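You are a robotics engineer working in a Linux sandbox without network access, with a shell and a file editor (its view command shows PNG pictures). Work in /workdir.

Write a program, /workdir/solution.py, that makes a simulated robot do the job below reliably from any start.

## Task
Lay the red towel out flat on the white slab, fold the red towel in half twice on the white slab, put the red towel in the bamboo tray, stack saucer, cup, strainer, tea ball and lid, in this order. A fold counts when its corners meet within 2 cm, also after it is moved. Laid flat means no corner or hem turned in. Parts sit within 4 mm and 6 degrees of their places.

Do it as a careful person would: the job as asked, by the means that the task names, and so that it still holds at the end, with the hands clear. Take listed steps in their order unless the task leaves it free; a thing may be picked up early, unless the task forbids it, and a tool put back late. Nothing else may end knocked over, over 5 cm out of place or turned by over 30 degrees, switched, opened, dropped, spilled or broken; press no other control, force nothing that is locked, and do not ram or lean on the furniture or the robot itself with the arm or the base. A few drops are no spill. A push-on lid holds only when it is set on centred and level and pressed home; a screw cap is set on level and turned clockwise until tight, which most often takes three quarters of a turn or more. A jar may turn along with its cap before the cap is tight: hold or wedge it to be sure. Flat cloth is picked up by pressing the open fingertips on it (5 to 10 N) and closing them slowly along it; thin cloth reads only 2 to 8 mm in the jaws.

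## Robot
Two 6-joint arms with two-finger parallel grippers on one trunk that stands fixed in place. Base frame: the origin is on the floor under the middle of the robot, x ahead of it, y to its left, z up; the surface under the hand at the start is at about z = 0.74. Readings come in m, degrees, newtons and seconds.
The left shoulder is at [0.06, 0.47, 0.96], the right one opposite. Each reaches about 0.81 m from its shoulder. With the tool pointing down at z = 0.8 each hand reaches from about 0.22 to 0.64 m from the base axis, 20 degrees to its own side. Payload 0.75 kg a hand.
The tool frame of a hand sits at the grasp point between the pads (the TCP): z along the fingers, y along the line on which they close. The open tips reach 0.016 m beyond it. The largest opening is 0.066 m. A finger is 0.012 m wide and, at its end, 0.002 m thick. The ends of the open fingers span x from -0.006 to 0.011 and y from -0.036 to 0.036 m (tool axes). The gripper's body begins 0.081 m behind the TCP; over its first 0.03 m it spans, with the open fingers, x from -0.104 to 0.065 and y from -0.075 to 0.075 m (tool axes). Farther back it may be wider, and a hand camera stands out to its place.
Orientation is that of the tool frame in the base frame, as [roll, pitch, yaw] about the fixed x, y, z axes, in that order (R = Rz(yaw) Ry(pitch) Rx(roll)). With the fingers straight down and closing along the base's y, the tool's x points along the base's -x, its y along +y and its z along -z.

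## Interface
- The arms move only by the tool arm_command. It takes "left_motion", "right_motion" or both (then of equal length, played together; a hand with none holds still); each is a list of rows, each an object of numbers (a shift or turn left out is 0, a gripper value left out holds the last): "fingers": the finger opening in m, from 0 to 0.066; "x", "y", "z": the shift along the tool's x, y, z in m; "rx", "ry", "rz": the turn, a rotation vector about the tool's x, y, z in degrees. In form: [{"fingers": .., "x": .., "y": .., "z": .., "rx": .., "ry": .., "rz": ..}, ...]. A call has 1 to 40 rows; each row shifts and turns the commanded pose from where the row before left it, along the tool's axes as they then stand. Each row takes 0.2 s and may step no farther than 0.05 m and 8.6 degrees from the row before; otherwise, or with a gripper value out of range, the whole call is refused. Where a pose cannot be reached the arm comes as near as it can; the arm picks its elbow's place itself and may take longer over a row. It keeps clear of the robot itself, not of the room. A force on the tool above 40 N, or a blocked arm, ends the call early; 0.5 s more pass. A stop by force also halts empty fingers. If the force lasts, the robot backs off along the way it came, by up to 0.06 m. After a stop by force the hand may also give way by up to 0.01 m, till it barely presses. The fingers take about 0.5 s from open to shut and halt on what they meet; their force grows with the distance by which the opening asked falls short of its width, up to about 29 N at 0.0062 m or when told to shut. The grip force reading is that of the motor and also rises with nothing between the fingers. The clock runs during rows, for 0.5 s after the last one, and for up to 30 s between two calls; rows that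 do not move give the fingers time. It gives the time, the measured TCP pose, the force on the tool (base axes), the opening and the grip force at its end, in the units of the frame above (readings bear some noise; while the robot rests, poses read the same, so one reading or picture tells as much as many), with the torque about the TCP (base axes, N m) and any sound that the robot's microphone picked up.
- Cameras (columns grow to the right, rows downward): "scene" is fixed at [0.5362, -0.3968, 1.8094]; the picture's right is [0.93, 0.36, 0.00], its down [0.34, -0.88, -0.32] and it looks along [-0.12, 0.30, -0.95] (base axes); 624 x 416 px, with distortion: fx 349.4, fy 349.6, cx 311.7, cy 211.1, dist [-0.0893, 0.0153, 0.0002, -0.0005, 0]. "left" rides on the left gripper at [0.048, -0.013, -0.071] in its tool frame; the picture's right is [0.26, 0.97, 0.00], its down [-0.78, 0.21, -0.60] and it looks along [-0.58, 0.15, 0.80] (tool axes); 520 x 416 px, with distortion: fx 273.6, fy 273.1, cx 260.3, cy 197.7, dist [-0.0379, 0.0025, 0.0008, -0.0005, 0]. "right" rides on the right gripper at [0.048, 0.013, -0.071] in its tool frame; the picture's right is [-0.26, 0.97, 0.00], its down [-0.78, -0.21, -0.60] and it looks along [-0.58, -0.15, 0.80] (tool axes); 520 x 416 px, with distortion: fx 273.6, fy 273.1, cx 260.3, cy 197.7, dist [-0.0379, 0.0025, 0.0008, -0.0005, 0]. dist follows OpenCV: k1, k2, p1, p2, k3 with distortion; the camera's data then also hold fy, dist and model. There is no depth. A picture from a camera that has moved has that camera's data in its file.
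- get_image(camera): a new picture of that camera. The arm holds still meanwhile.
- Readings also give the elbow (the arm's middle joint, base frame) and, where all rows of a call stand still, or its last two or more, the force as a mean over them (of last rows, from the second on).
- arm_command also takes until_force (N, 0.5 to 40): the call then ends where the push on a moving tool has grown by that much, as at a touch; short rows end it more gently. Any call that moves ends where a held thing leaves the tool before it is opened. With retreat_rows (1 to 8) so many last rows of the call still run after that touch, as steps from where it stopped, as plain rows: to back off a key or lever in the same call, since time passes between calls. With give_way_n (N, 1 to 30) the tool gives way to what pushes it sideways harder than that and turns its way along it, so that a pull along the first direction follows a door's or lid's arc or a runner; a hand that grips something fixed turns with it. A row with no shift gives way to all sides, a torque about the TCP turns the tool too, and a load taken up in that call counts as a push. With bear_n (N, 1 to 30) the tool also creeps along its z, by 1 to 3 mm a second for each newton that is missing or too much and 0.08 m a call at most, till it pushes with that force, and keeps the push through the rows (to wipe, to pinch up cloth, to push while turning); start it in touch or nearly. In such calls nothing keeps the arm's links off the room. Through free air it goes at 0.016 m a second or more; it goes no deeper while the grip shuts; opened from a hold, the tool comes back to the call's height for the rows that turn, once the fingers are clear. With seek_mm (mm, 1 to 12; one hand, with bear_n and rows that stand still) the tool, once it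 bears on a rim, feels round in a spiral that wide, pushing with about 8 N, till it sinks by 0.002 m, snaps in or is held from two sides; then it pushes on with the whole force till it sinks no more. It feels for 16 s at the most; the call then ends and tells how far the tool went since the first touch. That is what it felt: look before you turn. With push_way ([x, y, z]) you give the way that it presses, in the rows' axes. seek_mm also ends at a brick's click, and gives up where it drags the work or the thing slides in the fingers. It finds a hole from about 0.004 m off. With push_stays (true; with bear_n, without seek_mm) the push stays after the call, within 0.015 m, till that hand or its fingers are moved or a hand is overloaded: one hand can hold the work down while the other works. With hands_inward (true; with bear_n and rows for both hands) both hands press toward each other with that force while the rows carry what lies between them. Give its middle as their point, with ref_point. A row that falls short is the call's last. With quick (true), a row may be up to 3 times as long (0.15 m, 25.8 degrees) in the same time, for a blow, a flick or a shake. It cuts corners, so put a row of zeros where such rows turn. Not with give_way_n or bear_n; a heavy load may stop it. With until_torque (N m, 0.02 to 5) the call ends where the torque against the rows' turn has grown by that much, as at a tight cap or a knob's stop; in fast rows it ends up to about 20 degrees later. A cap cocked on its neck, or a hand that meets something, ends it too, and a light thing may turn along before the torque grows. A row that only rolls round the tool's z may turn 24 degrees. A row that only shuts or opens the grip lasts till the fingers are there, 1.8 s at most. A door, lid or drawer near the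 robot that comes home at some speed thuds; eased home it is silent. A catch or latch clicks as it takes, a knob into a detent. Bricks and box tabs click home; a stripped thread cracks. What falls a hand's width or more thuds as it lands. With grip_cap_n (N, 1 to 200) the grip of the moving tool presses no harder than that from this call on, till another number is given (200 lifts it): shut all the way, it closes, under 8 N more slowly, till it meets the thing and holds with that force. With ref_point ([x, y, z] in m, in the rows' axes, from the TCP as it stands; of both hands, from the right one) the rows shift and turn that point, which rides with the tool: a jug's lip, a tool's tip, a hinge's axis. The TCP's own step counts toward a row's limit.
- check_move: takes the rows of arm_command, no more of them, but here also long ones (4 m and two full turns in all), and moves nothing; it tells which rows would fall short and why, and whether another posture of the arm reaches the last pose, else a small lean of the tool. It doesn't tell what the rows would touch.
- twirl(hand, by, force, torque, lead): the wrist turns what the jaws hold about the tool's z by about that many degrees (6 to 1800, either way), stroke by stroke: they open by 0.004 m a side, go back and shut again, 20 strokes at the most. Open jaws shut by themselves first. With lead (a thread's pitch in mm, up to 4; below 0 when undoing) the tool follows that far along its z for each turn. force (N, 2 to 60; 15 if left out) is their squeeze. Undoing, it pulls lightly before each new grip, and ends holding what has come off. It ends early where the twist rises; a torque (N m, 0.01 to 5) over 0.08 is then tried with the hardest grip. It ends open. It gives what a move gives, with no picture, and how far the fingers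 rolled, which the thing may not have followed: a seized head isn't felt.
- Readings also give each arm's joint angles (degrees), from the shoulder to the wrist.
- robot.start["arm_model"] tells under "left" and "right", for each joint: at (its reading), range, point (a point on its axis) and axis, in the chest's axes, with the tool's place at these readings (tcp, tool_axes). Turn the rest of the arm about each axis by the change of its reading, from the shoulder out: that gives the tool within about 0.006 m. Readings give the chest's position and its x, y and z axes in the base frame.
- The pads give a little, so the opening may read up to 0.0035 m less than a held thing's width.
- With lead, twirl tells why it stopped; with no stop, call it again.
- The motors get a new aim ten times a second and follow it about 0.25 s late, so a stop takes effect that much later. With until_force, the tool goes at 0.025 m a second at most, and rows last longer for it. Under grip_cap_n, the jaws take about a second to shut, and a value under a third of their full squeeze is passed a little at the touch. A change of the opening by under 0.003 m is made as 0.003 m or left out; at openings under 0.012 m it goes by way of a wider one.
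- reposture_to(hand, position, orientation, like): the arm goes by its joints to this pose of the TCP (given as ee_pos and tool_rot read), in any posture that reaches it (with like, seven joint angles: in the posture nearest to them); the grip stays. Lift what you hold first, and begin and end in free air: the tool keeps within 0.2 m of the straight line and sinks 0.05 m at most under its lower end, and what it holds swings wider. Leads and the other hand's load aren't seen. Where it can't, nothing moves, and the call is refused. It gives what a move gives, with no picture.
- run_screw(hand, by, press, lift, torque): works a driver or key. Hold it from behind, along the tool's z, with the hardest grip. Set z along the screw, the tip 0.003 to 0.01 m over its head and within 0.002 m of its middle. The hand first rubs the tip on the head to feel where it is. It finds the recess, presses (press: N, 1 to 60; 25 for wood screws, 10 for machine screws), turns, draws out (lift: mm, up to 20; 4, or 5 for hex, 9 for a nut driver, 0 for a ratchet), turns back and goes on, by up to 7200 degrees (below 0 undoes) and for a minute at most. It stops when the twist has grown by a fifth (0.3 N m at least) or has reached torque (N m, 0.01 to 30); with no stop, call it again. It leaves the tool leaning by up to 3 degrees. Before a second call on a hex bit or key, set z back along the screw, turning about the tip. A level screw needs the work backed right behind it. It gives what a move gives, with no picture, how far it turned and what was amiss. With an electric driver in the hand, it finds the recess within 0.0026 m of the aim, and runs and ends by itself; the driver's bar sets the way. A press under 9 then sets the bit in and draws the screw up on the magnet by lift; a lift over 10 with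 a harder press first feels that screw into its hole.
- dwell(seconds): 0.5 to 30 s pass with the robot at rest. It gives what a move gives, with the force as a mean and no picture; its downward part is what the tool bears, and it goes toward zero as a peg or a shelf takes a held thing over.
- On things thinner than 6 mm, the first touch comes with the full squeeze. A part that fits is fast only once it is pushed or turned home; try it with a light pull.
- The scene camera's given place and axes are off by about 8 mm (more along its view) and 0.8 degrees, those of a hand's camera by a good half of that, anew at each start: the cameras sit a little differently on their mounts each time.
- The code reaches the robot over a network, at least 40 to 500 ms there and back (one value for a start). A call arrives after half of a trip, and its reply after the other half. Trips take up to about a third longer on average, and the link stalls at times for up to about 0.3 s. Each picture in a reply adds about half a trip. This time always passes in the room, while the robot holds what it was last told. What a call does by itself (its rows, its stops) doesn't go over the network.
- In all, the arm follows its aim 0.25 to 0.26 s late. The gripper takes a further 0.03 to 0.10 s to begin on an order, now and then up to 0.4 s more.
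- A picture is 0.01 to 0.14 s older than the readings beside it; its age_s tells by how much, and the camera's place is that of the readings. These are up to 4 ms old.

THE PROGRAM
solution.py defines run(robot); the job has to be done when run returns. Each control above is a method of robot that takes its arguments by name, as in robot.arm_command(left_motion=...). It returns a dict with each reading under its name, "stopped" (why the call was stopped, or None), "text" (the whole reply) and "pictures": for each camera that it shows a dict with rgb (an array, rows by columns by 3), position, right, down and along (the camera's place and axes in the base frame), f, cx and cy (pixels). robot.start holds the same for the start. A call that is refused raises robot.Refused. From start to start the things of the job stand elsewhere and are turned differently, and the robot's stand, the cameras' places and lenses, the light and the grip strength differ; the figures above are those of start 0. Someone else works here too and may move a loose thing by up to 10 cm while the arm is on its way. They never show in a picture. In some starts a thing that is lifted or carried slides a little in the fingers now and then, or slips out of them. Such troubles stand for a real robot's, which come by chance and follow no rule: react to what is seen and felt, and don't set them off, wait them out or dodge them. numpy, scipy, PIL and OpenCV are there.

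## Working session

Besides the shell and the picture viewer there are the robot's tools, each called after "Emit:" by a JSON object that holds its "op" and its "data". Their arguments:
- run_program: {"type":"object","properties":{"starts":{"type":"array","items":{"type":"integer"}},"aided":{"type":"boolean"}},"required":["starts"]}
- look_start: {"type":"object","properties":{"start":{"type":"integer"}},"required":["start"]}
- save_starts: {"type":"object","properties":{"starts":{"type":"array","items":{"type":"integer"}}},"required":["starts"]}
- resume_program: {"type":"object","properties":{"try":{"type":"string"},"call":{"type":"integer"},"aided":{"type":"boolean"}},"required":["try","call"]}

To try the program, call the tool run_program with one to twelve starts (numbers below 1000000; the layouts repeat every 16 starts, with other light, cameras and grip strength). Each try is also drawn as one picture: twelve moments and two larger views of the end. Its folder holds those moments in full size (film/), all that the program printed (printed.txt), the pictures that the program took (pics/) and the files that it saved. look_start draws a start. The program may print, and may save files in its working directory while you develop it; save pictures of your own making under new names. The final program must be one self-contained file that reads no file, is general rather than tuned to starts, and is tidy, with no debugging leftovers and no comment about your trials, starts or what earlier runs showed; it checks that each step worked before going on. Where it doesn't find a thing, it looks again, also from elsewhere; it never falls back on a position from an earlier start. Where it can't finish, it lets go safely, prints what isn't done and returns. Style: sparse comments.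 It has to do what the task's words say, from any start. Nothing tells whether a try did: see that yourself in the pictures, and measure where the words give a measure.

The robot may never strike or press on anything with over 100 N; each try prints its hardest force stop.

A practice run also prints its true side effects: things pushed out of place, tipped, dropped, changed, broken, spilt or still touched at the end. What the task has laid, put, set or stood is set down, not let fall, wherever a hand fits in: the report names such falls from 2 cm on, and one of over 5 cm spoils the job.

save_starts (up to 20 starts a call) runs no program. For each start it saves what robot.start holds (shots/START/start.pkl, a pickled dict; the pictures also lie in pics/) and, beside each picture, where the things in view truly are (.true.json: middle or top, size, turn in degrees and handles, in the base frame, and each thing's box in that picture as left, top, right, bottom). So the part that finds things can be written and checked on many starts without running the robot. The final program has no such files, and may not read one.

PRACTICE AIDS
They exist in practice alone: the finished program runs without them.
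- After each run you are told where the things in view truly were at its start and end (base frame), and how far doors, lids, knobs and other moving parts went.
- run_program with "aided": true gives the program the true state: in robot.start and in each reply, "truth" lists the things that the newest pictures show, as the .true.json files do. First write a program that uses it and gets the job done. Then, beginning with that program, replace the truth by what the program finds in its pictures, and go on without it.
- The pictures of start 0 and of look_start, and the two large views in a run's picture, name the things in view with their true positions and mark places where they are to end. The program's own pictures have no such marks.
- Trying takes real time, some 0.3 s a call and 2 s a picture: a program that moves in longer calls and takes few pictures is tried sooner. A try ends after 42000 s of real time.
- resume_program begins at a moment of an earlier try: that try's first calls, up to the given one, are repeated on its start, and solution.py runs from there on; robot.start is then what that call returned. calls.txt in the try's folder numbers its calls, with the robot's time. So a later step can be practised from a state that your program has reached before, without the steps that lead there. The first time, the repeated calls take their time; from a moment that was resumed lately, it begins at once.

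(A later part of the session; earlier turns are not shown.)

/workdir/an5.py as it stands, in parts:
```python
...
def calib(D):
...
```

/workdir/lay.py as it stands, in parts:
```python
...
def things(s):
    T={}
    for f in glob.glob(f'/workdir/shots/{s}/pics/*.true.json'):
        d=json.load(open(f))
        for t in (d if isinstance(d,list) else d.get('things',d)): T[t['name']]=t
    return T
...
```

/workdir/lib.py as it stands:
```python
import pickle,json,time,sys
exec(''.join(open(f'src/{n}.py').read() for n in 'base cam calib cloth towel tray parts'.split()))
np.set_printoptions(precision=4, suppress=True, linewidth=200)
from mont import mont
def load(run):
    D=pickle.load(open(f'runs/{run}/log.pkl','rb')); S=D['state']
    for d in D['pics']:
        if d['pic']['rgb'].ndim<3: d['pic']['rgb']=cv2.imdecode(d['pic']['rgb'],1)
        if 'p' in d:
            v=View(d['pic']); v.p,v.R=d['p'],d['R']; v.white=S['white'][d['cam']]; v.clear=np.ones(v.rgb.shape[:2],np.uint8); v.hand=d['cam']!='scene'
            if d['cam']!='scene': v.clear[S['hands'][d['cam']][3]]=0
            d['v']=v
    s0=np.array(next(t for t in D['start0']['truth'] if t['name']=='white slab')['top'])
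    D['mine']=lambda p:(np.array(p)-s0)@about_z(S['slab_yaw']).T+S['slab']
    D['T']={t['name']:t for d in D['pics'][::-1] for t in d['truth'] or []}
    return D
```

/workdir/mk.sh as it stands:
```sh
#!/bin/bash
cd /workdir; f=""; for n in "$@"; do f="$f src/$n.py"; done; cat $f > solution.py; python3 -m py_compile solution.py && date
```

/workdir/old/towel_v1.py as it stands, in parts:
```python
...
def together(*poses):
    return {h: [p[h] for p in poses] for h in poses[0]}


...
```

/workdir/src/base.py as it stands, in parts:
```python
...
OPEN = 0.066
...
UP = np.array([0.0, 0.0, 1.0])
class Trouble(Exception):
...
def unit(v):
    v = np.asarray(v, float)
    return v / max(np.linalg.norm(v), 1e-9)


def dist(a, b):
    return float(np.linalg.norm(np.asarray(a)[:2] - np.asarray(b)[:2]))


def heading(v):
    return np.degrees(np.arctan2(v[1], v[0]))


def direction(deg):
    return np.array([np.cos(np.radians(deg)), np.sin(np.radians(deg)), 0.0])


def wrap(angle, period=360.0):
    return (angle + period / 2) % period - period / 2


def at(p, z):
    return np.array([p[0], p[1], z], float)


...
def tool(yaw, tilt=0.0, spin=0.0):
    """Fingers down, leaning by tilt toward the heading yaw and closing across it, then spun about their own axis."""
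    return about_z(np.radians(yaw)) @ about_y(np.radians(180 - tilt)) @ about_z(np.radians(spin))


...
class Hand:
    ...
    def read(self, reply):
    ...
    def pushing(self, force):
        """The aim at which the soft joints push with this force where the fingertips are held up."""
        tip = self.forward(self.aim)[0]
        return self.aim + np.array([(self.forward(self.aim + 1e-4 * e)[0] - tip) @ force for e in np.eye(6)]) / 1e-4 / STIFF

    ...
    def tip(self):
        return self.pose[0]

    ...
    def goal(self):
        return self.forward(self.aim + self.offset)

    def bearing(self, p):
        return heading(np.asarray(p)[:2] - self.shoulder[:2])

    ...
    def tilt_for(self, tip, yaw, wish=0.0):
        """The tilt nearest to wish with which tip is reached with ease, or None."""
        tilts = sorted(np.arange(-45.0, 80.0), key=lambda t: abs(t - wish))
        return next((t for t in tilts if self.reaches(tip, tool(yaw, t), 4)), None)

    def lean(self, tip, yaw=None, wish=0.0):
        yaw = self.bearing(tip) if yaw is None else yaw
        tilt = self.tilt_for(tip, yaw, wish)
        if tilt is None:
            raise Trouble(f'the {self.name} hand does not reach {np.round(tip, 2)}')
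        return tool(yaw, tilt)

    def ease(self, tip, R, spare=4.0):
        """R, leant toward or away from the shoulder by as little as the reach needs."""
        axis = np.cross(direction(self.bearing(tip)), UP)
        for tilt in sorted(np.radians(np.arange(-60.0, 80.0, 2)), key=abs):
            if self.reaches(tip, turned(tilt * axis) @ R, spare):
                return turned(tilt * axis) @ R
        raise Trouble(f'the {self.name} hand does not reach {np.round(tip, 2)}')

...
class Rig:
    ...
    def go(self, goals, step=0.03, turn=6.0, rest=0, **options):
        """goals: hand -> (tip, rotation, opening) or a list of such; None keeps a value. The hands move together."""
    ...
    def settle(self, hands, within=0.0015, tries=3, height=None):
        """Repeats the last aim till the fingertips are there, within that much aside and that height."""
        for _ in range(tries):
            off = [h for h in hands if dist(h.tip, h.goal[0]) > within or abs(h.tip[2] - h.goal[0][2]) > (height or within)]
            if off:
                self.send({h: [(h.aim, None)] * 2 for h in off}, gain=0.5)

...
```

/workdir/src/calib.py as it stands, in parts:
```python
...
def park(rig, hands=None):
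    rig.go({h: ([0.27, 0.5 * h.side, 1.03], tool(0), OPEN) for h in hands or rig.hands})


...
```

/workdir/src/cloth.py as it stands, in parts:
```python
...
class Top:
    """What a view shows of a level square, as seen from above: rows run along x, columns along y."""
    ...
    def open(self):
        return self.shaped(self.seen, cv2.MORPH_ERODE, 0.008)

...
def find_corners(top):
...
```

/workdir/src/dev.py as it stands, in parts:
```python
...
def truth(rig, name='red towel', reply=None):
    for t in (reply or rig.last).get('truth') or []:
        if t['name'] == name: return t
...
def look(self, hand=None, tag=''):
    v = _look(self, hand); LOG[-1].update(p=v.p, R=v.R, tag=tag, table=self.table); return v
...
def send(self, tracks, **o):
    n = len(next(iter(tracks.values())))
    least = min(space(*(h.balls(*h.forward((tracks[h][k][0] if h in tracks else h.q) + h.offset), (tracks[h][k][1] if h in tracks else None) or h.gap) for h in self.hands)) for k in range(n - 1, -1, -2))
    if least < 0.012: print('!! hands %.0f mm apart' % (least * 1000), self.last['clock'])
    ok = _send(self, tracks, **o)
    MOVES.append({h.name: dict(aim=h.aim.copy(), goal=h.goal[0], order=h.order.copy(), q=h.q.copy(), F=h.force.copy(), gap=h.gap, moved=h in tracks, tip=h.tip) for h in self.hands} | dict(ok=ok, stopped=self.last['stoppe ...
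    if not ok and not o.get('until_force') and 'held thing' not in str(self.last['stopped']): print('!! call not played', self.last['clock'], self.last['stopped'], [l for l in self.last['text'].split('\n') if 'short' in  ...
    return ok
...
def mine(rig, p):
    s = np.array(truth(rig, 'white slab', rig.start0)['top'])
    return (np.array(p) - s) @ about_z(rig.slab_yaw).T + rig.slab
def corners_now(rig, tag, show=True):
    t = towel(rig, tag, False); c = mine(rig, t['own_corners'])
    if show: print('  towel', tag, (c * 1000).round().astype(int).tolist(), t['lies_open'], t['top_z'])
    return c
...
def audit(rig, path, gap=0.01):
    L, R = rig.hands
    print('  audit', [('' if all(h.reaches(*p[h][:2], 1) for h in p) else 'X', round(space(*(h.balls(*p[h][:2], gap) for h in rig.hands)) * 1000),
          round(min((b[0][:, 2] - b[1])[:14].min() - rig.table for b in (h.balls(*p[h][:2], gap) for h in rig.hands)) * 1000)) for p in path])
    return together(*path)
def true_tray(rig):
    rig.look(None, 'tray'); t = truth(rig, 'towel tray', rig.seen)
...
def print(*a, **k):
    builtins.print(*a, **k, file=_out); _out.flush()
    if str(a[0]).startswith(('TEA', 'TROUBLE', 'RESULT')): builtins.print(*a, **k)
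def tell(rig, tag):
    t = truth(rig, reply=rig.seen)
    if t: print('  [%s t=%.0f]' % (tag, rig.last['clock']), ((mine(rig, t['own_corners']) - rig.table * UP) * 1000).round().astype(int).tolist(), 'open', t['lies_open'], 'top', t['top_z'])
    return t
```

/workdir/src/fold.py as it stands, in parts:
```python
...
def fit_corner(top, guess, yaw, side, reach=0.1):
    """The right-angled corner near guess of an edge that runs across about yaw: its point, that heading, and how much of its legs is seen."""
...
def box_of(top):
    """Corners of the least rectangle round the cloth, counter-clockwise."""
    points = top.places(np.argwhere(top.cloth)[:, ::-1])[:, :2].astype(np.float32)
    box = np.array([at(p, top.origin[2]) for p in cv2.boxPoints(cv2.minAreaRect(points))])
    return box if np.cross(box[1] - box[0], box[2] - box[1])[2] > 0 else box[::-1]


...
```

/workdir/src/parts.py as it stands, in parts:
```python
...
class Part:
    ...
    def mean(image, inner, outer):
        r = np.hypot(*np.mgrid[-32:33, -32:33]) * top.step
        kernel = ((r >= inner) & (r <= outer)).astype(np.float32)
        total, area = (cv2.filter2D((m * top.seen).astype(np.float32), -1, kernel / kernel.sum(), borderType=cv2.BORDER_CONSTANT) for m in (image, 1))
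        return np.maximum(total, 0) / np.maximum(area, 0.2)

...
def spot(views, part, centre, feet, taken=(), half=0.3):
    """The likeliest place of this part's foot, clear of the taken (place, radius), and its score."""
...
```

```bash
cd /workdir && cp src/towel.py old/towel_v2.py && cp src/fold.py old/fold_v2.py && cat > src/towel.py <<'EOF'


# ---------------------------------------------------------------- handling the towel

LONG, SHORT = 0.39, 0.27
BITE = 0.022        # how far inside a corner the fingers close


def holds(h):
    return 0.0007 < h.gap < 0.016


def other(rig, h):
    return rig.right if h is rig.left else rig.left


def nearest_x(rig):
    return max(rig.slab[0] - 0.2, 0.245)


def has_room(rig, points):
    """Whether a hand there keeps clear of the robot's stand and the tea things."""
    return (points[..., 0] > nearest_x(rig) - 0.015) & (points[..., 1] < rig.slab[1] + 0.2)


def carry(h, p, tilt=0.0, yaw=None):
    p = np.array(p, float)
    return p, h.lean(p, yaw, tilt)


def draw(rig, path, **options):
    """Moves hands that hold the towel through these poses. Raises Slip if one loses it."""
    for _ in range(3):
        played = rig.go({h: [poses[h] for poses in path] for h in path[0]}, **options)
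        if not all(holds(h) for h in path[0]):
            print('   SLIP', [(h.gap, h.tip) for h in path[0]])
            raise Slip
        if played:
            break
        path = path[int(np.argmin([sum(np.linalg.norm(h.tip - poses[h][0]) for h in poses) for poses in path])):]


def overview(rig, tag=''):
    top = Top(rig.look(None, tag), rig.slab + [0, -0.1, 0.001], 0.56, 0.002)
    if not top.cloth.any():
        raise Trouble('the towel was not found')
    tell(rig, tag)
    return top


def hover(rig, h, p):
    """A close view of that spot."""
    rig.go({h: (*carry(h, at(p, rig.table + 0.12)), OPEN)})
    return Top(rig.look(h, 'hover'), at(p, rig.table + 0.001), 0.15, 0.001)


def pinch(rig, poses):
    """Gathers the cloth with the fingertips on the table, and eases off to shut them."""
    rig.go({h: [(p + 0.05 * UP, R, OPEN), (p + 0.012 * UP, R)] for h, (p, R) in poses.items()})
    rig.settle(poses, 0.002)
    rig.go({h: (p - 0.002 * UP, R) for h, (p, R) in poses.items()}, step=0.005, free=False)
    down = {h: h.aim for h in poses}
    e1 = {h: h.tip - poses[h][0] for h in poses}
    for _ in range(3):
        rows = int(max(h.gap for h in poses) / 0.009) + 1
        if rig.send({h: [(h.pushing(-UP), w) for w in [None, *np.linspace(h.gap, 0.014, rows + 1)[1:]]] for h in poses}, free=False):
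            break
    for _ in range(3):
        if rig.send({h: [(down[h], 0)] * 2 for h in poses}, free=False):
            break
    for h in poses: print('  pinch', h.name, poses[h][0][:2], 'tilt %.0f' % np.degrees(np.arccos(-poses[h][1][2, 2])), 'down', (e1[h] * 1000).round(1), 'shut', ((h.tip - poses[h][0]) * 1000).round(1), 'gap', h.gap, 't', rig.last['clock'])
    return all(holds(h) for h in poses)


def let_go(rig, hands):
    rig.go({h: [(None, None, max(h.gap, 0.012)), (None, None, max(h.gap, 0.024)), (h.tip + 0.05 * UP,),
                (*carry(h, at(h.tip, max(h.tip[2] + 0.05, rig.table + 0.12))), OPEN)] for h in hands}, step=0.02)


def on_edge(rig, middle, yaw, height, apart, lean=18, turn=45):
    """Both hands at the corners of an edge that runs across the heading yaw. Where it is short, the left hand's motor faces out."""
    short = apart < 0.185
    spots = {h: at(middle + h.side * apart / 2 * direction(yaw + 90), rig.table + height) for h in rig.hands}
    return {h: (p, h.ease(p, tool(yaw - turn * h.side, lean * short, 180 * (short and h is rig.left)), 1.5)) for h, p in spots.items()}


def edge_between(left, right):
    """Middle, heading into the cloth and width."""
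    return (left + right) / 2, heading(left - right) - 90, dist(left, right)


def see_corner(rig, h, guess, yaw, tag='corner'):
    point, inward, legs = fit_corner(Top(rig.look(h, tag), at(guess, rig.table + 0.002), 0.13, 0.0008), guess, yaw, h.side)
    print('   ', tag, h.name, (point * 1000).round()[:2], 'yaw %.0f legs %.0f' % (inward, legs))
    return point, inward, legs


def take_edge(rig, ends, bite):
    """Grips the two corners of an edge through all layers. Gives its middle, heading and width."""
    middle, yaw, width = edge_between(*ends)
    spots = {h: at(middle + 0.015 * direction(yaw) + h.side * max(width / 2, 0.088) * direction(yaw + 90), rig.table + 0.09) for h in rig.hands}
    rig.go({h: (p, h.ease(p, tool(yaw)), OPEN) for h, p in spots.items()}, rest=1)
    middle, yaw, width = edge_between(*(see_corner(rig, h, end, yaw)[0] for h, end in zip(rig.hands, ends)))
    inset = 0.707 * bite
    poses = on_edge(rig, middle + inset * direction(yaw), yaw, 0.0, width - 2 * inset, 0)
    aside = {h: p + 0.09 * UP + 0.04 * h.side * direction(yaw + 90) for h, (p, R) in poses.items()}
    rig.go({h: [(p,), (p, h.ease(p, poses[h][1], 1))] for h, p in aside.items()}, turn=7)
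    if not pinch(rig, poses):
        raise Slip
    return middle, yaw, width


def peel(rig, edge, path):
    """Lifts the gripped edge by this path of (way ahead, height), taut from the first on. Gives the hands' distance."""
    middle, yaw, width = edge
    draw(rig, [on_edge(rig, middle + 0.035 * direction(yaw), yaw, 0.06, width - 0.021)], step=0.01, free=False)
    apart = dist(rig.left.tip, rig.right.tip) + 0.008
    print('   peel width %.3f apart %.3f' % (width, apart))
    draw(rig, [on_edge(rig, middle + ahead * direction(yaw), yaw, height, apart) for ahead, height in path], step=0.02, free=False)
    return apart
EOF
cat > src/flat.py <<'EOF'


# ---------------------------------------------------------------- laying the towel flat

DIAGONAL = float(np.hypot(LONG, SHORT))


def lane(rig):
    """Where the middle between the hands keeps clear of the tea things."""
    return rig.slab[1] - 0.04


def end_of(rig, top, way):
    """The cloth's farthest point that way with room for a hand, and the way into the cloth from there."""
    cloth = top.points
    free = cloth[has_room(rig, cloth)]
    if not len(free):
        raise Slip
    point = free[np.argmax(free @ way)]
    return point, unit(cloth[np.linalg.norm(cloth - point, axis=1) < 0.045].mean(0) - point)


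def straddling(rig, h, p, inward):
    """A pose with the fingertips level, on both sides of the line from p inward as nearly as the arm can."""
    p = at(p, rig.table)
    off = wrap(heading(inward) - h.bearing(p), 180)
    for share in np.linspace(1, 0, 10):
        yaw = h.bearing(p) + share * off
        tilt = h.tilt_for(p, yaw)
        if tilt is not None and (abs(tilt) <= 20 or share == 0):
            return p, tool(yaw, tilt)
    raise Trouble(f'the {h.name} hand does not reach the towel')


def nearer_hand(rig, p):
    return min(rig.hands, key=lambda h: dist(h.shoulder, p))


def take_open_corner(rig, top):
    """Grips a corner that lies open to view. Gives the hand, or None."""
    def handy(c, h):
        return has_room(rig, c.point) and dist(c.point + BITE * c.inward, h.shoulder) < 0.66

    for guess in [c for c in find_corners(top) if handy(c, nearer_hand(rig, c.point))][:3]:
        h = nearer_hand(rig, guess.point)
        park(rig, [other(rig, h)])
        for c in find_corners(hover(rig, h, guess.point + BITE * guess.inward)):
            print('   candidate', c.point[:2], 'flaw %.2f' % c.flaw, c.flaws.round(1), from_corner(rig, c.point))
            if c.flaw < 1 and handy(c, h):
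                if pinch(rig, {h: straddling(rig, h, c.point + (BITE + c.ear / 2) * c.inward, c.inward)}):
                    return h
                let_go(rig, [h])
                break


def take_end(rig, h, guess, way):
    """Grips the cloth at its farthest point that way."""
    for bite in (BITE, BITE + 0.01, BITE + 0.02):
        for _ in range(4):
            top = hover(rig, h, guess)
            point, inward = end_of(rig, top, way)
            guess, moved = point, dist(point, guess)
            if moved < 0.03:
                break
        print('   end', point[:2], from_corner(rig, point), [(round(c.flaw, 2), c.flaws.round(1)) for c in find_corners(top) if dist(c.point, point) < 0.04][:1])
        if pinch(rig, {h: straddling(rig, h, point + bite * inward, inward)}):
            return
        let_go(rig, [h])
    raise Slip


def trail(rig, h, length):
    """Lets the towel hang out from the hand, and draws its tail out on the table. Gives the tail's likely place and its way."""
    near = np.array([nearest_x(rig) + 0.02, min(-0.14 * h.side, rig.slab[1] + 0.18), rig.table])
    far = at([near[0] + 0.235, min(near[1] + 0.3 * h.side, rig.slab[1] + 0.16)], rig.table)
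    draw(rig, [{h: carry(h, p, tilt)} for p, tilt in ((at(h.tip, max(h.tip[2], rig.table + 0.15)), 15),
                                                      (at((h.tip + near) / 2, rig.table + 0.47), 35), (near + 0.49 * UP, 45))], rest=3)
    draw(rig, [{h: carry(h, near + share * (far - near) + (length - sunk) * UP, tilt)} for share, sunk, tilt in
               ((0, -0.02, 45), (0.32, 0.025, 40), (0.74, 0.1, 35), (1, 0.18, 30))], step=0.02)
    return near + 0.37 * (far - near), unit(near - far)


def take_lowest_corner(rig, top):
    """Hung up by any point, the towel has a corner lowest. Gives the hand that took it."""
    way = unit([-1.0, -0.2, 0])
    point = end_of(rig, top, way)[0]
    h = nearer_hand(rig, point)
    park(rig, [other(rig, h)])
    take_end(rig, h, point, way)
    way = trail(rig, h, 0.31)[1]
    draw(rig, [{h: carry(h, at(h.tip, rig.table + 0.02))}])
    let_go(rig, [h])
    park(rig, [h])
    take_end(rig, other(rig, h), end_of(rig, overview(rig, 'tail'), way)[0], way)
    return other(rig, h)


def abreast(rig, ahead, height, width, tilt):
    return {h: carry(h, [nearest_x(rig) + ahead, min(lane(rig), 0) + h.side * width / 2, rig.table + height], tilt, -50 * h.side) for h in rig.hands}


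def stretch(rig, ahead, height, least, most):
    """Draws the towel taut between the hands. Gives their distance."""
    draw(rig, [{h: carry(h, at(h.tip, max(h.tip[2], rig.table + 0.14)), 10) for h in rig.hands}, abreast(rig, ahead, height, least, 35)], step=0.025)
    for width in np.arange(least + 0.02, most + 0.03, 0.02):
        draw(rig, [abreast(rig, ahead, height, width, 35)], step=0.006, free=False)
        if width - dist(rig.left.tip, rig.right.tip) > 0.014:
            break
    print('  taut %.3f' % dist(rig.left.tip, rig.right.tip), held_corners(rig))
    return dist(rig.left.tip, rig.right.tip)


def peak_way(h):
    return unit([1.0, 0.6 * h.side, 0])


def upper_peak(rig, top):
    """Held by its diagonal the towel lies in two peaks. Gives the hand on the upper one's side, told by the stripes."""
    middle = at((rig.left.tip + rig.right.tip) / 2, top.origin[2])
    grain, clear = top.grain(middle + np.mgrid[0.05:0.125:0.002, -0.045:0.045:0.002, 0:1].reshape(3, -1).T)
    off = {h: abs(wrap(grain - heading(end_of(rig, top, peak_way(h))[0] - other(rig, h).tip), 90)) for h in rig.hands}
    print('  peaks grain %.0f clear %.2f' % (grain, clear), np.round(list(off.values())))
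    return min(off, key=off.get)


def unfold(rig, h):
    """From a corner in this hand to a towel that lies nearly flat, with its free edge toward the robot."""
    for tries_left in (1, 0):
        take_end(rig, other(rig, h), *trail(rig, h, DIAGONAL - BITE))
        width = stretch(rig, 0.275, 0.27, 0.33, DIAGONAL)
        draw(rig, [abreast(rig, ahead, height, width - 0.01, tilt) for ahead, height, tilt in
                   ((0.315, 0.23, 35), (0.235, 0.16, 30), (0.075, 0.05, 10), (0.015, 0.015, 0))], step=0.02)
        if width > DIAGONAL - 0.055 or not tries_left:
            break
        let_go(rig, [other(rig, h)])
        park(rig, [other(rig, h)])
    top = overview(rig, 'diagonal')
    h = upper_peak(rig, top)
    let_go(rig, [h])
    take_end(rig, h, end_of(rig, top, peak_way(h))[0], peak_way(h))
    width = stretch(rig, 0.02, 0.33, 0.29, LONG)
    draw(rig, [abreast(rig, ahead, height, width - 0.004, tilt) for ahead, height, tilt in
               ((0, 0.275, 25), (0.1, 0.23, 15), (0.18, 0.17, 5), (0.27, 0.06, 0), (0.3, 0.015, 0))], step=0.02)
    let_go(rig, rig.hands)


def relay(rig, ends):
    """Takes the near edge by its corners and lays the towel down anew, drawing the far edge out."""
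    apart = peel(rig, take_edge(rig, ends, 0.019), [(0.1, 0.17), (0.2, 0.27)])
    near = np.array([nearest_x(rig) + 0.03, lane(rig), 0])
    draw(rig, [on_edge(rig, near + [ahead, 0, 0], 0, height, apart) for ahead, height in
               ((0.31, 0.3), (0.31, 0.275), (0.21, 0.23), (0.13, 0.17), (0.04, 0.06), (0, 0.012))], step=0.015, free=False)
    corners_now(rig, 'down')
    let_go(rig, rig.hands)


def corners_of(top):
    """The outline's four corners in turn, from the far left one, and how much of each tip is missing."""
    box = box_of(top)
    yaw = wrap(heading(box[1] - box[0]), 90)
    points = np.array([fit_corner(top, top.points[np.argmin(top.points @ direction(yaw + turn - 45 * side))], yaw + turn, side)[0]
                       for turn, side in ((180, -1), (0, 1), (0, -1), (180, 1))])
    return points, np.array([np.linalg.norm(top.points - p, axis=1).min() for p in points])


def flatten(rig):
    relaid = 0
    for _ in range(5):
        try:
            held = [h for h in rig.hands if holds(h)][:1]
            free = [h for h in rig.hands if h not in held]
            if any(h.gap < 0.06 for h in free):
                let_go(rig, free)
            park(rig, free)
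            if not held:
                top = overview(rig, 'state')
                points, ears = corners_of(top)
                area = len(top.points) * top.step ** 2 / (LONG * SHORT)
                sides = np.linalg.norm(points - np.roll(points, 1, 0), axis=1)
                print('  area %.3f' % area, 'ears', (ears * 1000).round(1), 'sides', sides.round(3))
                if area > 0.94 and ears.max() < 0.0085 and np.abs(sides - [LONG, SHORT] * 2).max() < 0.02:
                    return points
                if area > 0.55 and abs(sides[2] - LONG) < 0.03 and ears[1:3].max() < 0.012 and has_room(rig, points[1:3] + [0.015, -0.015, 0]).all() and relaid < 2:
                    relaid += 1
                    relay(rig, points[1:3])
                    continue
            relaid = 0
            unfold(rig, held[0] if held else take_open_corner(rig, top) or take_lowest_corner(rig, top))
        except Slip:
            pass
    park(rig); overview(rig, 'state')
    raise Trouble('the towel does not lie flat')
EOF
python3 - <<'EOF'
import re
s=open('/workdir/src/dev.py').read()
s=s.replace("    return together(*path)\n","    return path\n")
s+='''
def from_corner(rig, p):
    t = truth(rig, reply=rig.seen)
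    if not t: return ''
    d = np.linalg.norm(mine(rig, t['own_corners']) - p, axis=1); return 'T c%d %.0f' % (d.argmin(), d.min() * 1000)
def held_corners(rig):
    if not rig.robot.start.get('truth'): return ''
    rig.look(None, 'taut'); return [from_corner(rig, h.tip) for h in rig.hands]
'''
open('/workdir/src/dev.py','w').write(s)
s=open('/workdir/src/calib.py').read()
s=s.replace("""    rig.go({h: ([0.27, 0.5 * h.side, 1.03], tool(0), OPEN) for h in hands or rig.hands})""","""    goals = {h: ([0.27, 0.5 * h.side, 1.03], tool(0), OPEN) for h in hands or rig.hands}
    if any(np.linalg.norm(h.tip - goal[0]) > 0.03 for h, goal in goals.items()):
        rig.go(goals)""")
open('/workdir/src/calib.py','w').write(s)
s=open('/workdir/lib.py').read().replace("cloth towel tray","cloth towel flat tray");open('/workdir/lib.py','w').write(s)
EOF
./mk.sh base cam calib cloth dev towel flat tray e40
```

```text
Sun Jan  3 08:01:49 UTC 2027
```

Emit:
{"op": "run_program", "data": {"starts": [0,1,2,3,4,5,6,7,8,10,11,12], "aided": true}}

```text
start 0: the program ran to its end; ended at 459 s after 218 calls; force stops 0; side effects: towel tray was pushed out of place; picture: runs/077_start0/film.png
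truly, at the start (base frame, m): red towel middle [0.526, 0.111, 0.76], its own corners [[0.582, 0.207, 0.742], [0.473, 0.121, 0.741], [0.503, -0.007, 0.741], [0.597, 0.148, 0.744]], 25% lying open; white slab top [0.448, -0.02, 0.74], turned -90.0 degrees; towel tray top [0.464, -0.36, 0.746], turned -104.0 degrees; green saucer middle [0.318, 0.258, 0.757], turned -25.0 degrees; green tea cup middle [0.421, 0.372, 0.783], turned -90.0 degrees; tea strainer middle [0.634, 0.316, 0.761], turned 72.0 degrees; pressed tea ball middle [0.535, 0.277, 0.762], turned -91.0 degrees; green cup lid middle [0.309, 0.372, 0.766], turned 86.0 degrees; tea board middle [0.423, 0.325, 0.747], turned -90.0 degrees
truly, at the end (base frame, m): red towel middle [0.501, -0.047, 0.75], its own corners [[0.578, 0.133, 0.741], [0.516, -0.208, 0.746], [0.505, -0.093, 0.756], [0.328, 0.089, 0.747]], 46% lying open; white slab top [0.448, -0.02, 0.74], turned -90.0 degrees; towel tray top [0.428, -0.445, 0.746], turned -90.0 degrees; green saucer middle [0.318, 0.258, 0.757], turned -25.0 degrees; green tea cup middle [0.421, 0.372, 0.783], turned -90.0 degrees; tea strainer middle [0.634, 0.316, 0.761], turned 72.0 degrees; pressed tea ball middle [0.535, 0.277, 0.762], turned -91.0 degrees; green cup lid middle [0.309, 0.372, 0.766], turned 86.0 degrees; bamboo tray middle [0.428, -0.445, 0.751], turned -90.0 degrees; tea board middle [0.423, 0.325, 0.747], turned -90.0 degrees
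TROUBLE the towel does not lie flat

start 1: the program ran to its end; ended at 576 s after 307 calls; force stops 0; side effects: towel tray was pushed out of place; picture: runs/077_start1/film.png
truly, at the start (base frame, m): red towel middle [0.51, 0.071, 0.762], its own corners [[0.546, 0.179, 0.742], [0.462, 0.063, 0.741], [0.536, -0.044, 0.741], [0.604, 0.169, 0.741]], 24% lying open; white slab top [0.448, -0.02, 0.74], turned -90.0 degrees; towel tray top [0.408, -0.339, 0.746], turned -89.0 degrees; green saucer middle [0.306, 0.364, 0.757], turned -4.0 degrees; green tea cup middle [0.402, 0.37, 0.783], turned -92.0 degrees; tea strainer middle [0.427, 0.254, 0.771], turned -108.0 degrees; pressed tea ball middle [0.512, 0.271, 0.762], turned -94.0 degrees; green cup lid middle [0.548, 0.386, 0.766], turned 112.0 degrees; tea board middle [0.402, 0.323, 0.747], turned -92.0 degrees; bamboo tray middle [0.408, -0.339, 0.751], turned -89.0 degrees
truly, at the end (base frame, m): red towel middle [0.47, -0.057, 0.745], its own corners [[0.399, 0.151, 0.754], [0.302, -0.203, 0.742], [0.562, -0.253, 0.742], [0.532, 0.108, 0.749]], 73% lying open; white slab top [0.448, -0.02, 0.74], turned -90.0 degrees; towel tray top [0.426, -0.452, 0.746], turned -90.0 degrees; green saucer middle [0.306, 0.364, 0.757], turned -4.0 degrees; green tea cup middle [0.402, 0.37, 0.783], turned -92.0 degrees; tea strainer middle [0.425, 0.255, 0.771], turned -112.0 degrees; pressed tea ball middle [0.512, 0.271, 0.762], turned -94.0 degrees; green cup lid middle [0.548, 0.386, 0.766], turned 112.0 degrees; bamboo tray middle [0.426, -0.452, 0.751], turned -90.0 degrees; tea board middle [0.402, 0.323, 0.747], turned -92.0 degrees
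TROUBLE the towel does not lie flat

start 2: the program ran to its end; ended at 93 s after 57 calls; force stops 0; side effects: towel tray was pushed out of place; picture: runs/077_start2/film.png
truly, at the start (base frame, m): red towel middle [0.595, 0.174, 0.762], its own corners [[0.614, 0.284, 0.742], [0.545, 0.157, 0.741], [0.584, 0.044, 0.741], [0.68, 0.236, 0.741]], 23% lying open; white slab top [0.448, 0.03, 0.74], turned -90.0 degrees; towel tray top [0.466, -0.365, 0.746], turned -78.0 degrees; green saucer middle [0.314, 0.348, 0.757], turned -168.0 degrees; green tea cup middle [0.676, 0.348, 0.773], turned 108.0 degrees; tea strainer middle [0.435, 0.305, 0.771], turned 163.0 degrees; pressed tea ball middle [0.535, 0.327, 0.762], turned -91.0 degrees; green cup lid middle [0.483, 0.446, 0.766], turned 3.0 degrees; tea board middle [0.423, 0.375, 0.747], turned -90.0 degrees; bamboo tray middle [0.466, -0.365, 0.751], turned -78.0 degrees
truly, at the end (base frame, m): red towel middle [0.534, 0.154, 0.765], its own corners [[0.45, 0.213, 0.741], [0.512, 0.155, 0.741], [0.467, 0.141, 0.741], [0.553, 0.16, 0.742]], 18% lying open; white slab top [0.448, 0.03, 0.74], turned -90.0 degrees; towel tray top [0.432, -0.448, 0.746], turned -90.0 degrees; green saucer middle [0.314, 0.348, 0.757], turned -168.0 degrees; green tea cup middle [0.676, 0.348, 0.773], turned 108.0 degrees; tea strainer middle [0.435, 0.305, 0.771], turned 163.0 degrees; pressed tea ball middle [0.535, 0.327, 0.762], turned -91.0 degrees; green cup lid middle [0.483, 0.446, 0.766], turned 3.0 degrees; tea board middle [0.423, 0.375, 0.747], turned -90.0 degrees
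TROUBLE the right hand does not reach the towel

start 3: the program ran to its end; ended at 703 s after 342 calls; force stops 0; side effects: none; picture: runs/077_start3/film.png
truly, at the start (base frame, m): red towel middle [0.507, 0.099, 0.762], its own corners [[0.529, 0.206, 0.741], [0.463, 0.086, 0.741], [0.537, -0.018, 0.741], [0.594, 0.161, 0.741]], 22% lying open; white slab top [0.448, -0.02, 0.74], turned -90.0 degrees; towel tray top [0.44, -0.411, 0.746], turned -95.0 degrees; green saucer middle [0.344, 0.3, 0.757], turned -163.0 degrees; green tea cup middle [0.472, 0.354, 0.783], turned -87.0 degrees; tea strainer middle [0.499, 0.272, 0.771], turned 15.0 degrees; pressed tea ball middle [0.59, 0.265, 0.762], turned -89.0 degrees; green cup lid middle [0.71, 0.282, 0.756], turned -15.0 degrees; tea board middle [0.476, 0.307, 0.747], turned -87.0 degrees
truly, at the end (base frame, m): red towel middle [0.49, -0.05, 0.747], its own corners [[0.579, -0.224, 0.741], [0.57, 0.112, 0.741], [0.476, 0.108, 0.741], [0.326, -0.195, 0.751]], 69% lying open; white slab top [0.448, -0.02, 0.74], turned -90.0 degrees; towel tray top [0.426, -0.452, 0.746], turned -90.0 degrees; green saucer middle [0.344, 0.3, 0.757], turned -163.0 degrees; green tea cup middle [0.472, 0.354, 0.783], turned -87.0 degrees; tea strainer middle [0.499, 0.272, 0.771], turned 15.0 degrees; pressed tea ball middle [0.59, 0.265, 0.762], turned -89.0 degrees; green cup lid middle [0.71, 0.282, 0.756], turned -15.0 degrees; bamboo tray middle [0.426, -0.452, 0.751], turned -90.0 degrees; tea board middle [0.476, 0.307, 0.747], turned -87.0 degrees
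TROUBLE the towel does not lie flat

start 4: the program ran to its end; ended at 474 s after 240 calls; force stops 0; side effects: towel tray was pushed out of place; picture: runs/077_start4/film.png
truly, at the start (base frame, m): red towel middle [0.569, 0.129, 0.764], its own corners [[0.626, 0.22, 0.741], [0.52, 0.125, 0.741], [0.514, 0.022, 0.741], [0.688, 0.154, 0.741]], 22% lying open; white slab top [0.448, 0.03, 0.74], turned -90.0 degrees; towel tray top [0.437, -0.258, 0.746], turned -76.0 degrees; green saucer middle [0.302, 0.361, 0.757], turned 94.0 degrees; green tea cup middle [0.408, 0.405, 0.783], turned -88.0 degrees; tea strainer middle [0.439, 0.311, 0.771], turned -88.0 degrees; pressed tea ball middle [0.526, 0.315, 0.762], turned -89.0 degrees; green cup lid middle [0.678, 0.369, 0.756], turned -109.0 degrees; tea board middle [0.412, 0.358, 0.747], turned -88.0 degrees; bamboo tray middle [0.437, -0.258, 0.751], turned -76.0 degrees
truly, at the end (base frame, m): red towel middle [0.362, -0.012, 0.744], its own corners [[0.291, -0.207, 0.755], [0.28, 0.171, 0.744], [0.48, 0.19, 0.752], [0.468, -0.192, 0.741]], 80% lying open; white slab top [0.448, 0.03, 0.74], turned -90.0 degrees; towel tray top [0.426, -0.446, 0.746], turned -90.0 degrees; green saucer middle [0.302, 0.361, 0.757], turned 94.0 degrees; green tea cup middle [0.408, 0.405, 0.783], turned -88.0 degrees; tea strainer middle [0.439, 0.311, 0.771], turned -88.0 degrees; pressed tea ball middle [0.526, 0.315, 0.762], turned -89.0 degrees; green cup lid middle [0.678, 0.369, 0.756], turned -109.0 degrees; bamboo tray middle [0.426, -0.446, 0.751], turned -90.0 degrees; tea board middle [0.412, 0.358, 0.747], turned -88.0 degrees
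TROUBLE the towel does not lie flat

start 5: the program ran to its end; ended at 456 s after 212 calls; force stops 0; side effects: towel tray was pushed out of place; picture: runs/077_start5/film.png
truly, at the start (base frame, m): red towel middle [0.585, 0.047, 0.761], its own corners [[0.565, 0.155, 0.741], [0.541, 0.019, 0.742], [0.63, -0.052, 0.741], [0.652, 0.103, 0.741]], 20% lying open; white slab top [0.498, -0.02, 0.74], turned -90.0 degrees; towel tray top [0.433, -0.326, 0.746], turned -94.0 degrees; green saucer middle [0.365, 0.244, 0.757], turned 48.0 degrees; green tea cup middle [0.52, 0.365, 0.783], turned -104.0 degrees; tea strainer middle [0.504, 0.241, 0.771], turned 36.0 degrees; pressed tea ball middle [0.596, 0.276, 0.762], turned -91.0 degrees; green cup lid middle [0.645, 0.346, 0.763], turned -104.0 degrees; tea board middle [0.484, 0.323, 0.747], turned -90.0 degrees; bamboo tray middle [0.433, -0.326, 0.751], turned -94.0 degrees
truly, at the end (base frame, m): red towel middle [0.315, 0.085, 0.749], its own corners [[0.403, 0.092, 0.744], [0.383, 0.037, 0.777], [0.362, -0.014, 0.741], [0.353, 0.169, 0.744]], 22% lying open; white slab top [0.498, -0.02, 0.74], turned -90.0 degrees; towel tray top [0.477, -0.446, 0.746], turned -90.0 degrees; green saucer middle [0.365, 0.244, 0.757], turned 48.0 degrees; green tea cup middle [0.52, 0.365, 0.783], turned -104.0 degrees; tea strainer middle [0.504, 0.241, 0.771], turned 36.0 degrees; pressed tea ball middle [0.596, 0.276, 0.762], turned -91.0 degrees; green cup lid middle [0.645, 0.346, 0.763], turned -104.0 degrees; bamboo tray middle [0.477, -0.446, 0.751], turned -90.0 degrees; tea board middle [0.484, 0.323, 0.747], turned -90.0 degrees
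TROUBLE the towel does not lie flat

start 6: the program ran to its end; ended at 110 s after 55 calls; force stops 0; side effects: none; picture: runs/077_start6/film.png
truly, at the start (base frame, m): red towel middle [0.565, 0.076, 0.762], its own corners [[0.61, 0.183, 0.741], [0.508, 0.082, 0.742], [0.561, -0.024, 0.741], [0.677, 0.101, 0.749]], 19% lying open; white slab top [0.498, -0.02, 0.74], turned -90.0 degrees; towel tray top [0.459, -0.415, 0.746], turned -82.0 degrees; green saucer middle [0.325, 0.243, 0.757], turned 113.0 degrees; green tea cup middle [0.451, 0.369, 0.783], turned -90.0 degrees; tea strainer middle [0.469, 0.25, 0.771], turned -160.0 degrees; pressed tea ball middle [0.565, 0.274, 0.762], turned -92.0 degrees; green cup lid middle [0.586, 0.392, 0.766], turned -164.0 degrees; tea board middle [0.453, 0.322, 0.747], turned -90.0 degrees
truly, at the end (base frame, m): red towel middle [0.566, 0.143, 0.761], its own corners [[0.495, 0.063, 0.741], [0.544, 0.099, 0.741], [0.589, 0.067, 0.741], [0.477, 0.136, 0.741]], 19% lying open; white slab top [0.498, -0.02, 0.74], turned -90.0 degrees; towel tray top [0.477, -0.451, 0.746], turned -89.0 degrees; green saucer middle [0.325, 0.243, 0.757], turned 113.0 degrees; green tea cup middle [0.451, 0.369, 0.783], turned -90.0 degrees; tea strainer middle [0.469, 0.25, 0.771], turned -160.0 degrees; pressed tea ball middle [0.565, 0.274, 0.762], turned -92.0 degrees; green cup lid middle [0.586, 0.392, 0.766], turned -164.0 degrees; tea board middle [0.453, 0.322, 0.747], turned -90.0 degrees
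TROUBLE the right hand does not reach the towel

start 7: the program ran to its end; ended at 751 s after 347 calls; force stops 0; side effects: towel tray was pushed out of place; picture: runs/077_start7/film.png
truly, at the start (base frame, m): red towel middle [0.567, 0.102, 0.761], its own corners [[0.609, 0.216, 0.742], [0.519, 0.11, 0.741], [0.555, -0.01, 0.741], [0.668, 0.121, 0.741]], 25% lying open; white slab top [0.448, 0.03, 0.74], turned -90.0 degrees; towel tray top [0.386, -0.348, 0.746], turned -88.0 degrees; green saucer middle [0.681, 0.282, 0.747], turned -93.0 degrees; green tea cup middle [0.311, 0.442, 0.783], turned 166.0 degrees; tea strainer middle [0.433, 0.316, 0.771], turned 85.0 degrees; pressed tea ball middle [0.51, 0.318, 0.762], turned -92.0 degrees; green cup lid middle [0.565, 0.407, 0.762], turned -7.0 degrees; tea board middle [0.399, 0.367, 0.747], turned -91.0 degrees; bamboo tray middle [0.386, -0.348, 0.751], turned -88.0 degrees
truly, at the end (base frame, m): red towel middle [0.498, -0.019, 0.747], its own corners [[0.582, 0.167, 0.741], [0.541, -0.174, 0.741], [0.5, -0.148, 0.741], [0.328, 0.125, 0.75]], 65% lying open; white slab top [0.448, 0.03, 0.74], turned -90.0 degrees; towel tray top [0.43, -0.45, 0.746], turned -90.0 degrees; green saucer middle [0.681, 0.282, 0.747], turned -93.0 degrees; green tea cup middle [0.311, 0.442, 0.783], turned 166.0 degrees; tea strainer middle [0.433, 0.316, 0.771], turned 85.0 degrees; pressed tea ball middle [0.51, 0.318, 0.762], turned -92.0 degrees; green cup lid middle [0.565, 0.407, 0.762], turned -7.0 degrees; bamboo tray middle [0.43, -0.45, 0.751], turned -90.0 degrees; tea board middle [0.399, 0.367, 0.747], turned -91.0 degrees
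TROUBLE the towel does not lie flat

start 8: the program ran to its end; ended at 142 s after 70 calls; force stops 0; side effects: towel tray was pushed out of place; tea towel is still touched; picture: runs/077_start8/film.png
truly, at the start (base frame, m): red towel middle [0.578, 0.054, 0.761], its own corners [[0.61, 0.162, 0.741], [0.527, 0.043, 0.741], [0.551, -0.066, 0.741], [0.642, 0.112, 0.741]], 19% lying open; white slab top [0.498, -0.07, 0.74], turned -90.0 degrees; towel tray top [0.457, -0.425, 0.746], turned -86.0 degrees; green saucer middle [0.426, 0.22, 0.757], turned -86.0 degrees; green tea cup middle [0.51, 0.302, 0.783], turned -86.0 degrees; tea strainer middle [0.544, 0.209, 0.771], turned -86.0 degrees; pressed tea ball middle [0.631, 0.216, 0.762], turned -87.0 degrees; green cup lid middle [0.612, 0.305, 0.766], turned -86.0 degrees; tea board middle [0.515, 0.255, 0.747], turned -86.0 degrees
truly, at the end (base frame, m): red towel middle [0.557, -0.168, 0.849], its own corners [[0.551, -0.186, 0.999], [0.472, -0.11, 0.741], [0.492, -0.078, 0.741], [0.529, -0.204, 0.833]], 15% lying open; white slab top [0.498, -0.07, 0.74], turned -90.0 degrees; towel tray top [0.481, -0.496, 0.746], turned -89.0 degrees; green saucer middle [0.426, 0.22, 0.757], turned -86.0 degrees; green tea cup middle [0.51, 0.302, 0.783], turned -86.0 degrees; tea strainer middle [0.544, 0.209, 0.771], turned -86.0 degrees; pressed tea ball middle [0.631, 0.216, 0.762], turned -87.0 degrees; green cup lid middle [0.612, 0.305, 0.766], turned -86.0 degrees; tea board middle [0.515, 0.255, 0.747], turned -86.0 degrees; bamboo tray middle [0.481, -0.496, 0.751], turned -89.0 degrees
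TROUBLE the left hand does not reach the towel

start 10: the program ran to its end; ended at 613 s after 290 calls; force stops 0; side effects: towel tray was pushed out of place; picture: runs/077_start10/film.png
truly, at the start (base frame, m): red towel middle [0.554, 0.105, 0.76], its own corners [[0.548, 0.225, 0.74], [0.489, 0.09, 0.741], [0.607, 0.009, 0.741], [0.583, 0.228, 0.741]], 27% lying open; white slab top [0.448, -0.02, 0.74], turned -90.0 degrees; towel tray top [0.421, -0.305, 0.746], turned -81.0 degrees; green saucer middle [0.315, 0.262, 0.758], turned -87.0 degrees; green tea cup middle [0.4, 0.342, 0.783], turned -87.0 degrees; tea strainer middle [0.49, 0.325, 0.772], turned -34.0 degrees; pressed tea ball middle [0.52, 0.254, 0.763], turned -97.0 degrees; green cup lid middle [0.747, 0.298, 0.756], turned -51.0 degrees; tea board middle [0.405, 0.295, 0.748], turned -87.0 degrees; bamboo tray middle [0.421, -0.305, 0.751], turned -81.0 degrees
truly, at the end (base frame, m): red towel middle [0.465, -0.079, 0.746], its own corners [[0.549, 0.112, 0.754], [0.566, -0.23, 0.741], [0.345, -0.278, 0.742], [0.389, 0.095, 0.741]], 70% lying open; white slab top [0.448, -0.02, 0.74], turned -90.0 degrees; towel tray top [0.432, -0.447, 0.746], turned -89.0 degrees; green saucer middle [0.28, 0.248, 0.757], turned -104.0 degrees; green tea cup middle [0.385, 0.3, 0.783], turned -104.0 degrees; tea strainer middle [0.467, 0.258, 0.771], turned -50.0 degrees; pressed tea ball middle [0.474, 0.181, 0.762], turned -108.0 degrees; green cup lid middle [0.747, 0.298, 0.756], turned -51.0 degrees; bamboo tray middle [0.432, -0.447, 0.751], turned -89.0 degrees; tea board middle [0.376, 0.254, 0.747], turned -104.0 degrees
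TROUBLE the towel does not lie flat

start 11: the program ran to its end; ended at 237 s after 130 calls; force stops 0; side effects: towel tray was pushed out of place; tea towel is still touched; picture: runs/077_start11/film.png
truly, at the start (base frame, m): red towel middle [0.598, 0.093, 0.761], its own corners [[0.636, 0.204, 0.742], [0.543, 0.086, 0.741], [0.574, -0.04, 0.741], [0.655, 0.157, 0.741]], 24% lying open; white slab top [0.498, 0.03, 0.74], turned -90.0 degrees; towel tray top [0.462, -0.335, 0.746], turned -120.0 degrees; green saucer middle [0.381, 0.341, 0.757], turned -93.0 degrees; green tea cup middle [0.542, 0.432, 0.783], turned -154.0 degrees; tea strainer middle [0.497, 0.316, 0.771], turned -93.0 degrees; pressed tea ball middle [0.584, 0.312, 0.762], turned -94.0 degrees; green cup lid middle [0.676, 0.446, 0.756], turned -137.0 degrees; tea board middle [0.474, 0.365, 0.747], turned -93.0 degrees; bamboo tray middle [0.462, -0.335, 0.751], turned -120.0 degrees
truly, at the end (base frame, m): red towel middle [0.546, -0.164, 0.886], its own corners [[0.539, -0.227, 0.869], [0.581, -0.103, 0.744], [0.483, -0.101, 0.741], [0.492, -0.189, 0.853]], 14% lying open; white slab top [0.498, 0.03, 0.74], turned -90.0 degrees; towel tray top [0.478, -0.443, 0.746], turned -89.0 degrees; green saucer middle [0.381, 0.341, 0.757], turned -93.0 degrees; green tea cup middle [0.542, 0.432, 0.783], turned -154.0 degrees; tea strainer middle [0.497, 0.316, 0.771], turned -93.0 degrees; pressed tea ball middle [0.584, 0.312, 0.762], turned -94.0 degrees; green cup lid middle [0.676, 0.446, 0.756], turned -137.0 degrees; bamboo tray middle [0.478, -0.443, 0.751], turned -89.0 degrees
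TROUBLE the left hand does not reach the towel

start 12: the program ran to its end; ended at 108 s after 61 calls; force stops 0; side effects: towel tray was pushed out of place; picture: runs/077_start12/film.png
truly, at the start (base frame, m): red towel middle [0.618, 0.201, 0.761], its own corners [[0.659, 0.314, 0.742], [0.565, 0.208, 0.742], [0.622, 0.094, 0.741], [0.7, 0.2, 0.741]], 23% lying open; white slab top [0.448, 0.08, 0.74], turned -90.0 degrees; towel tray top [0.447, -0.323, 0.746], turned -94.0 degrees; green saucer middle [0.302, 0.358, 0.757], turned 30.0 degrees; green tea cup middle [0.543, 0.446, 0.783], turned 84.0 degrees; tea strainer middle [0.41, 0.458, 0.771], turned 114.0 degrees; pressed tea ball middle [0.546, 0.358, 0.762], turned -81.0 degrees; green cup lid middle [0.697, 0.316, 0.756], turned -29.0 degrees; tea board middle [0.427, 0.386, 0.747], turned -80.0 degrees; bamboo tray middle [0.447, -0.323, 0.751], turned -94.0 degrees
truly, at the end (base frame, m): red towel middle [0.539, 0.144, 0.767], its own corners [[0.493, 0.094, 0.742], [0.497, 0.159, 0.755], [0.494, 0.135, 0.745], [0.595, 0.111, 0.744]], 15% lying open; white slab top [0.448, 0.08, 0.74], turned -90.0 degrees; towel tray top [0.426, -0.452, 0.746], turned -90.0 degrees; green saucer middle [0.302, 0.358, 0.757], turned 30.0 degrees; green tea cup middle [0.543, 0.446, 0.783], turned 84.0 degrees; tea strainer middle [0.41, 0.458, 0.771], turned 114.0 degrees; pressed tea ball middle [0.546, 0.358, 0.762], turned -81.0 degrees; green cup lid middle [0.697, 0.316, 0.756], turned -29.0 degrees; tea board middle [0.427, 0.386, 0.747], turned -80.0 degrees
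TROUBLE the right hand does not reach the towel
```

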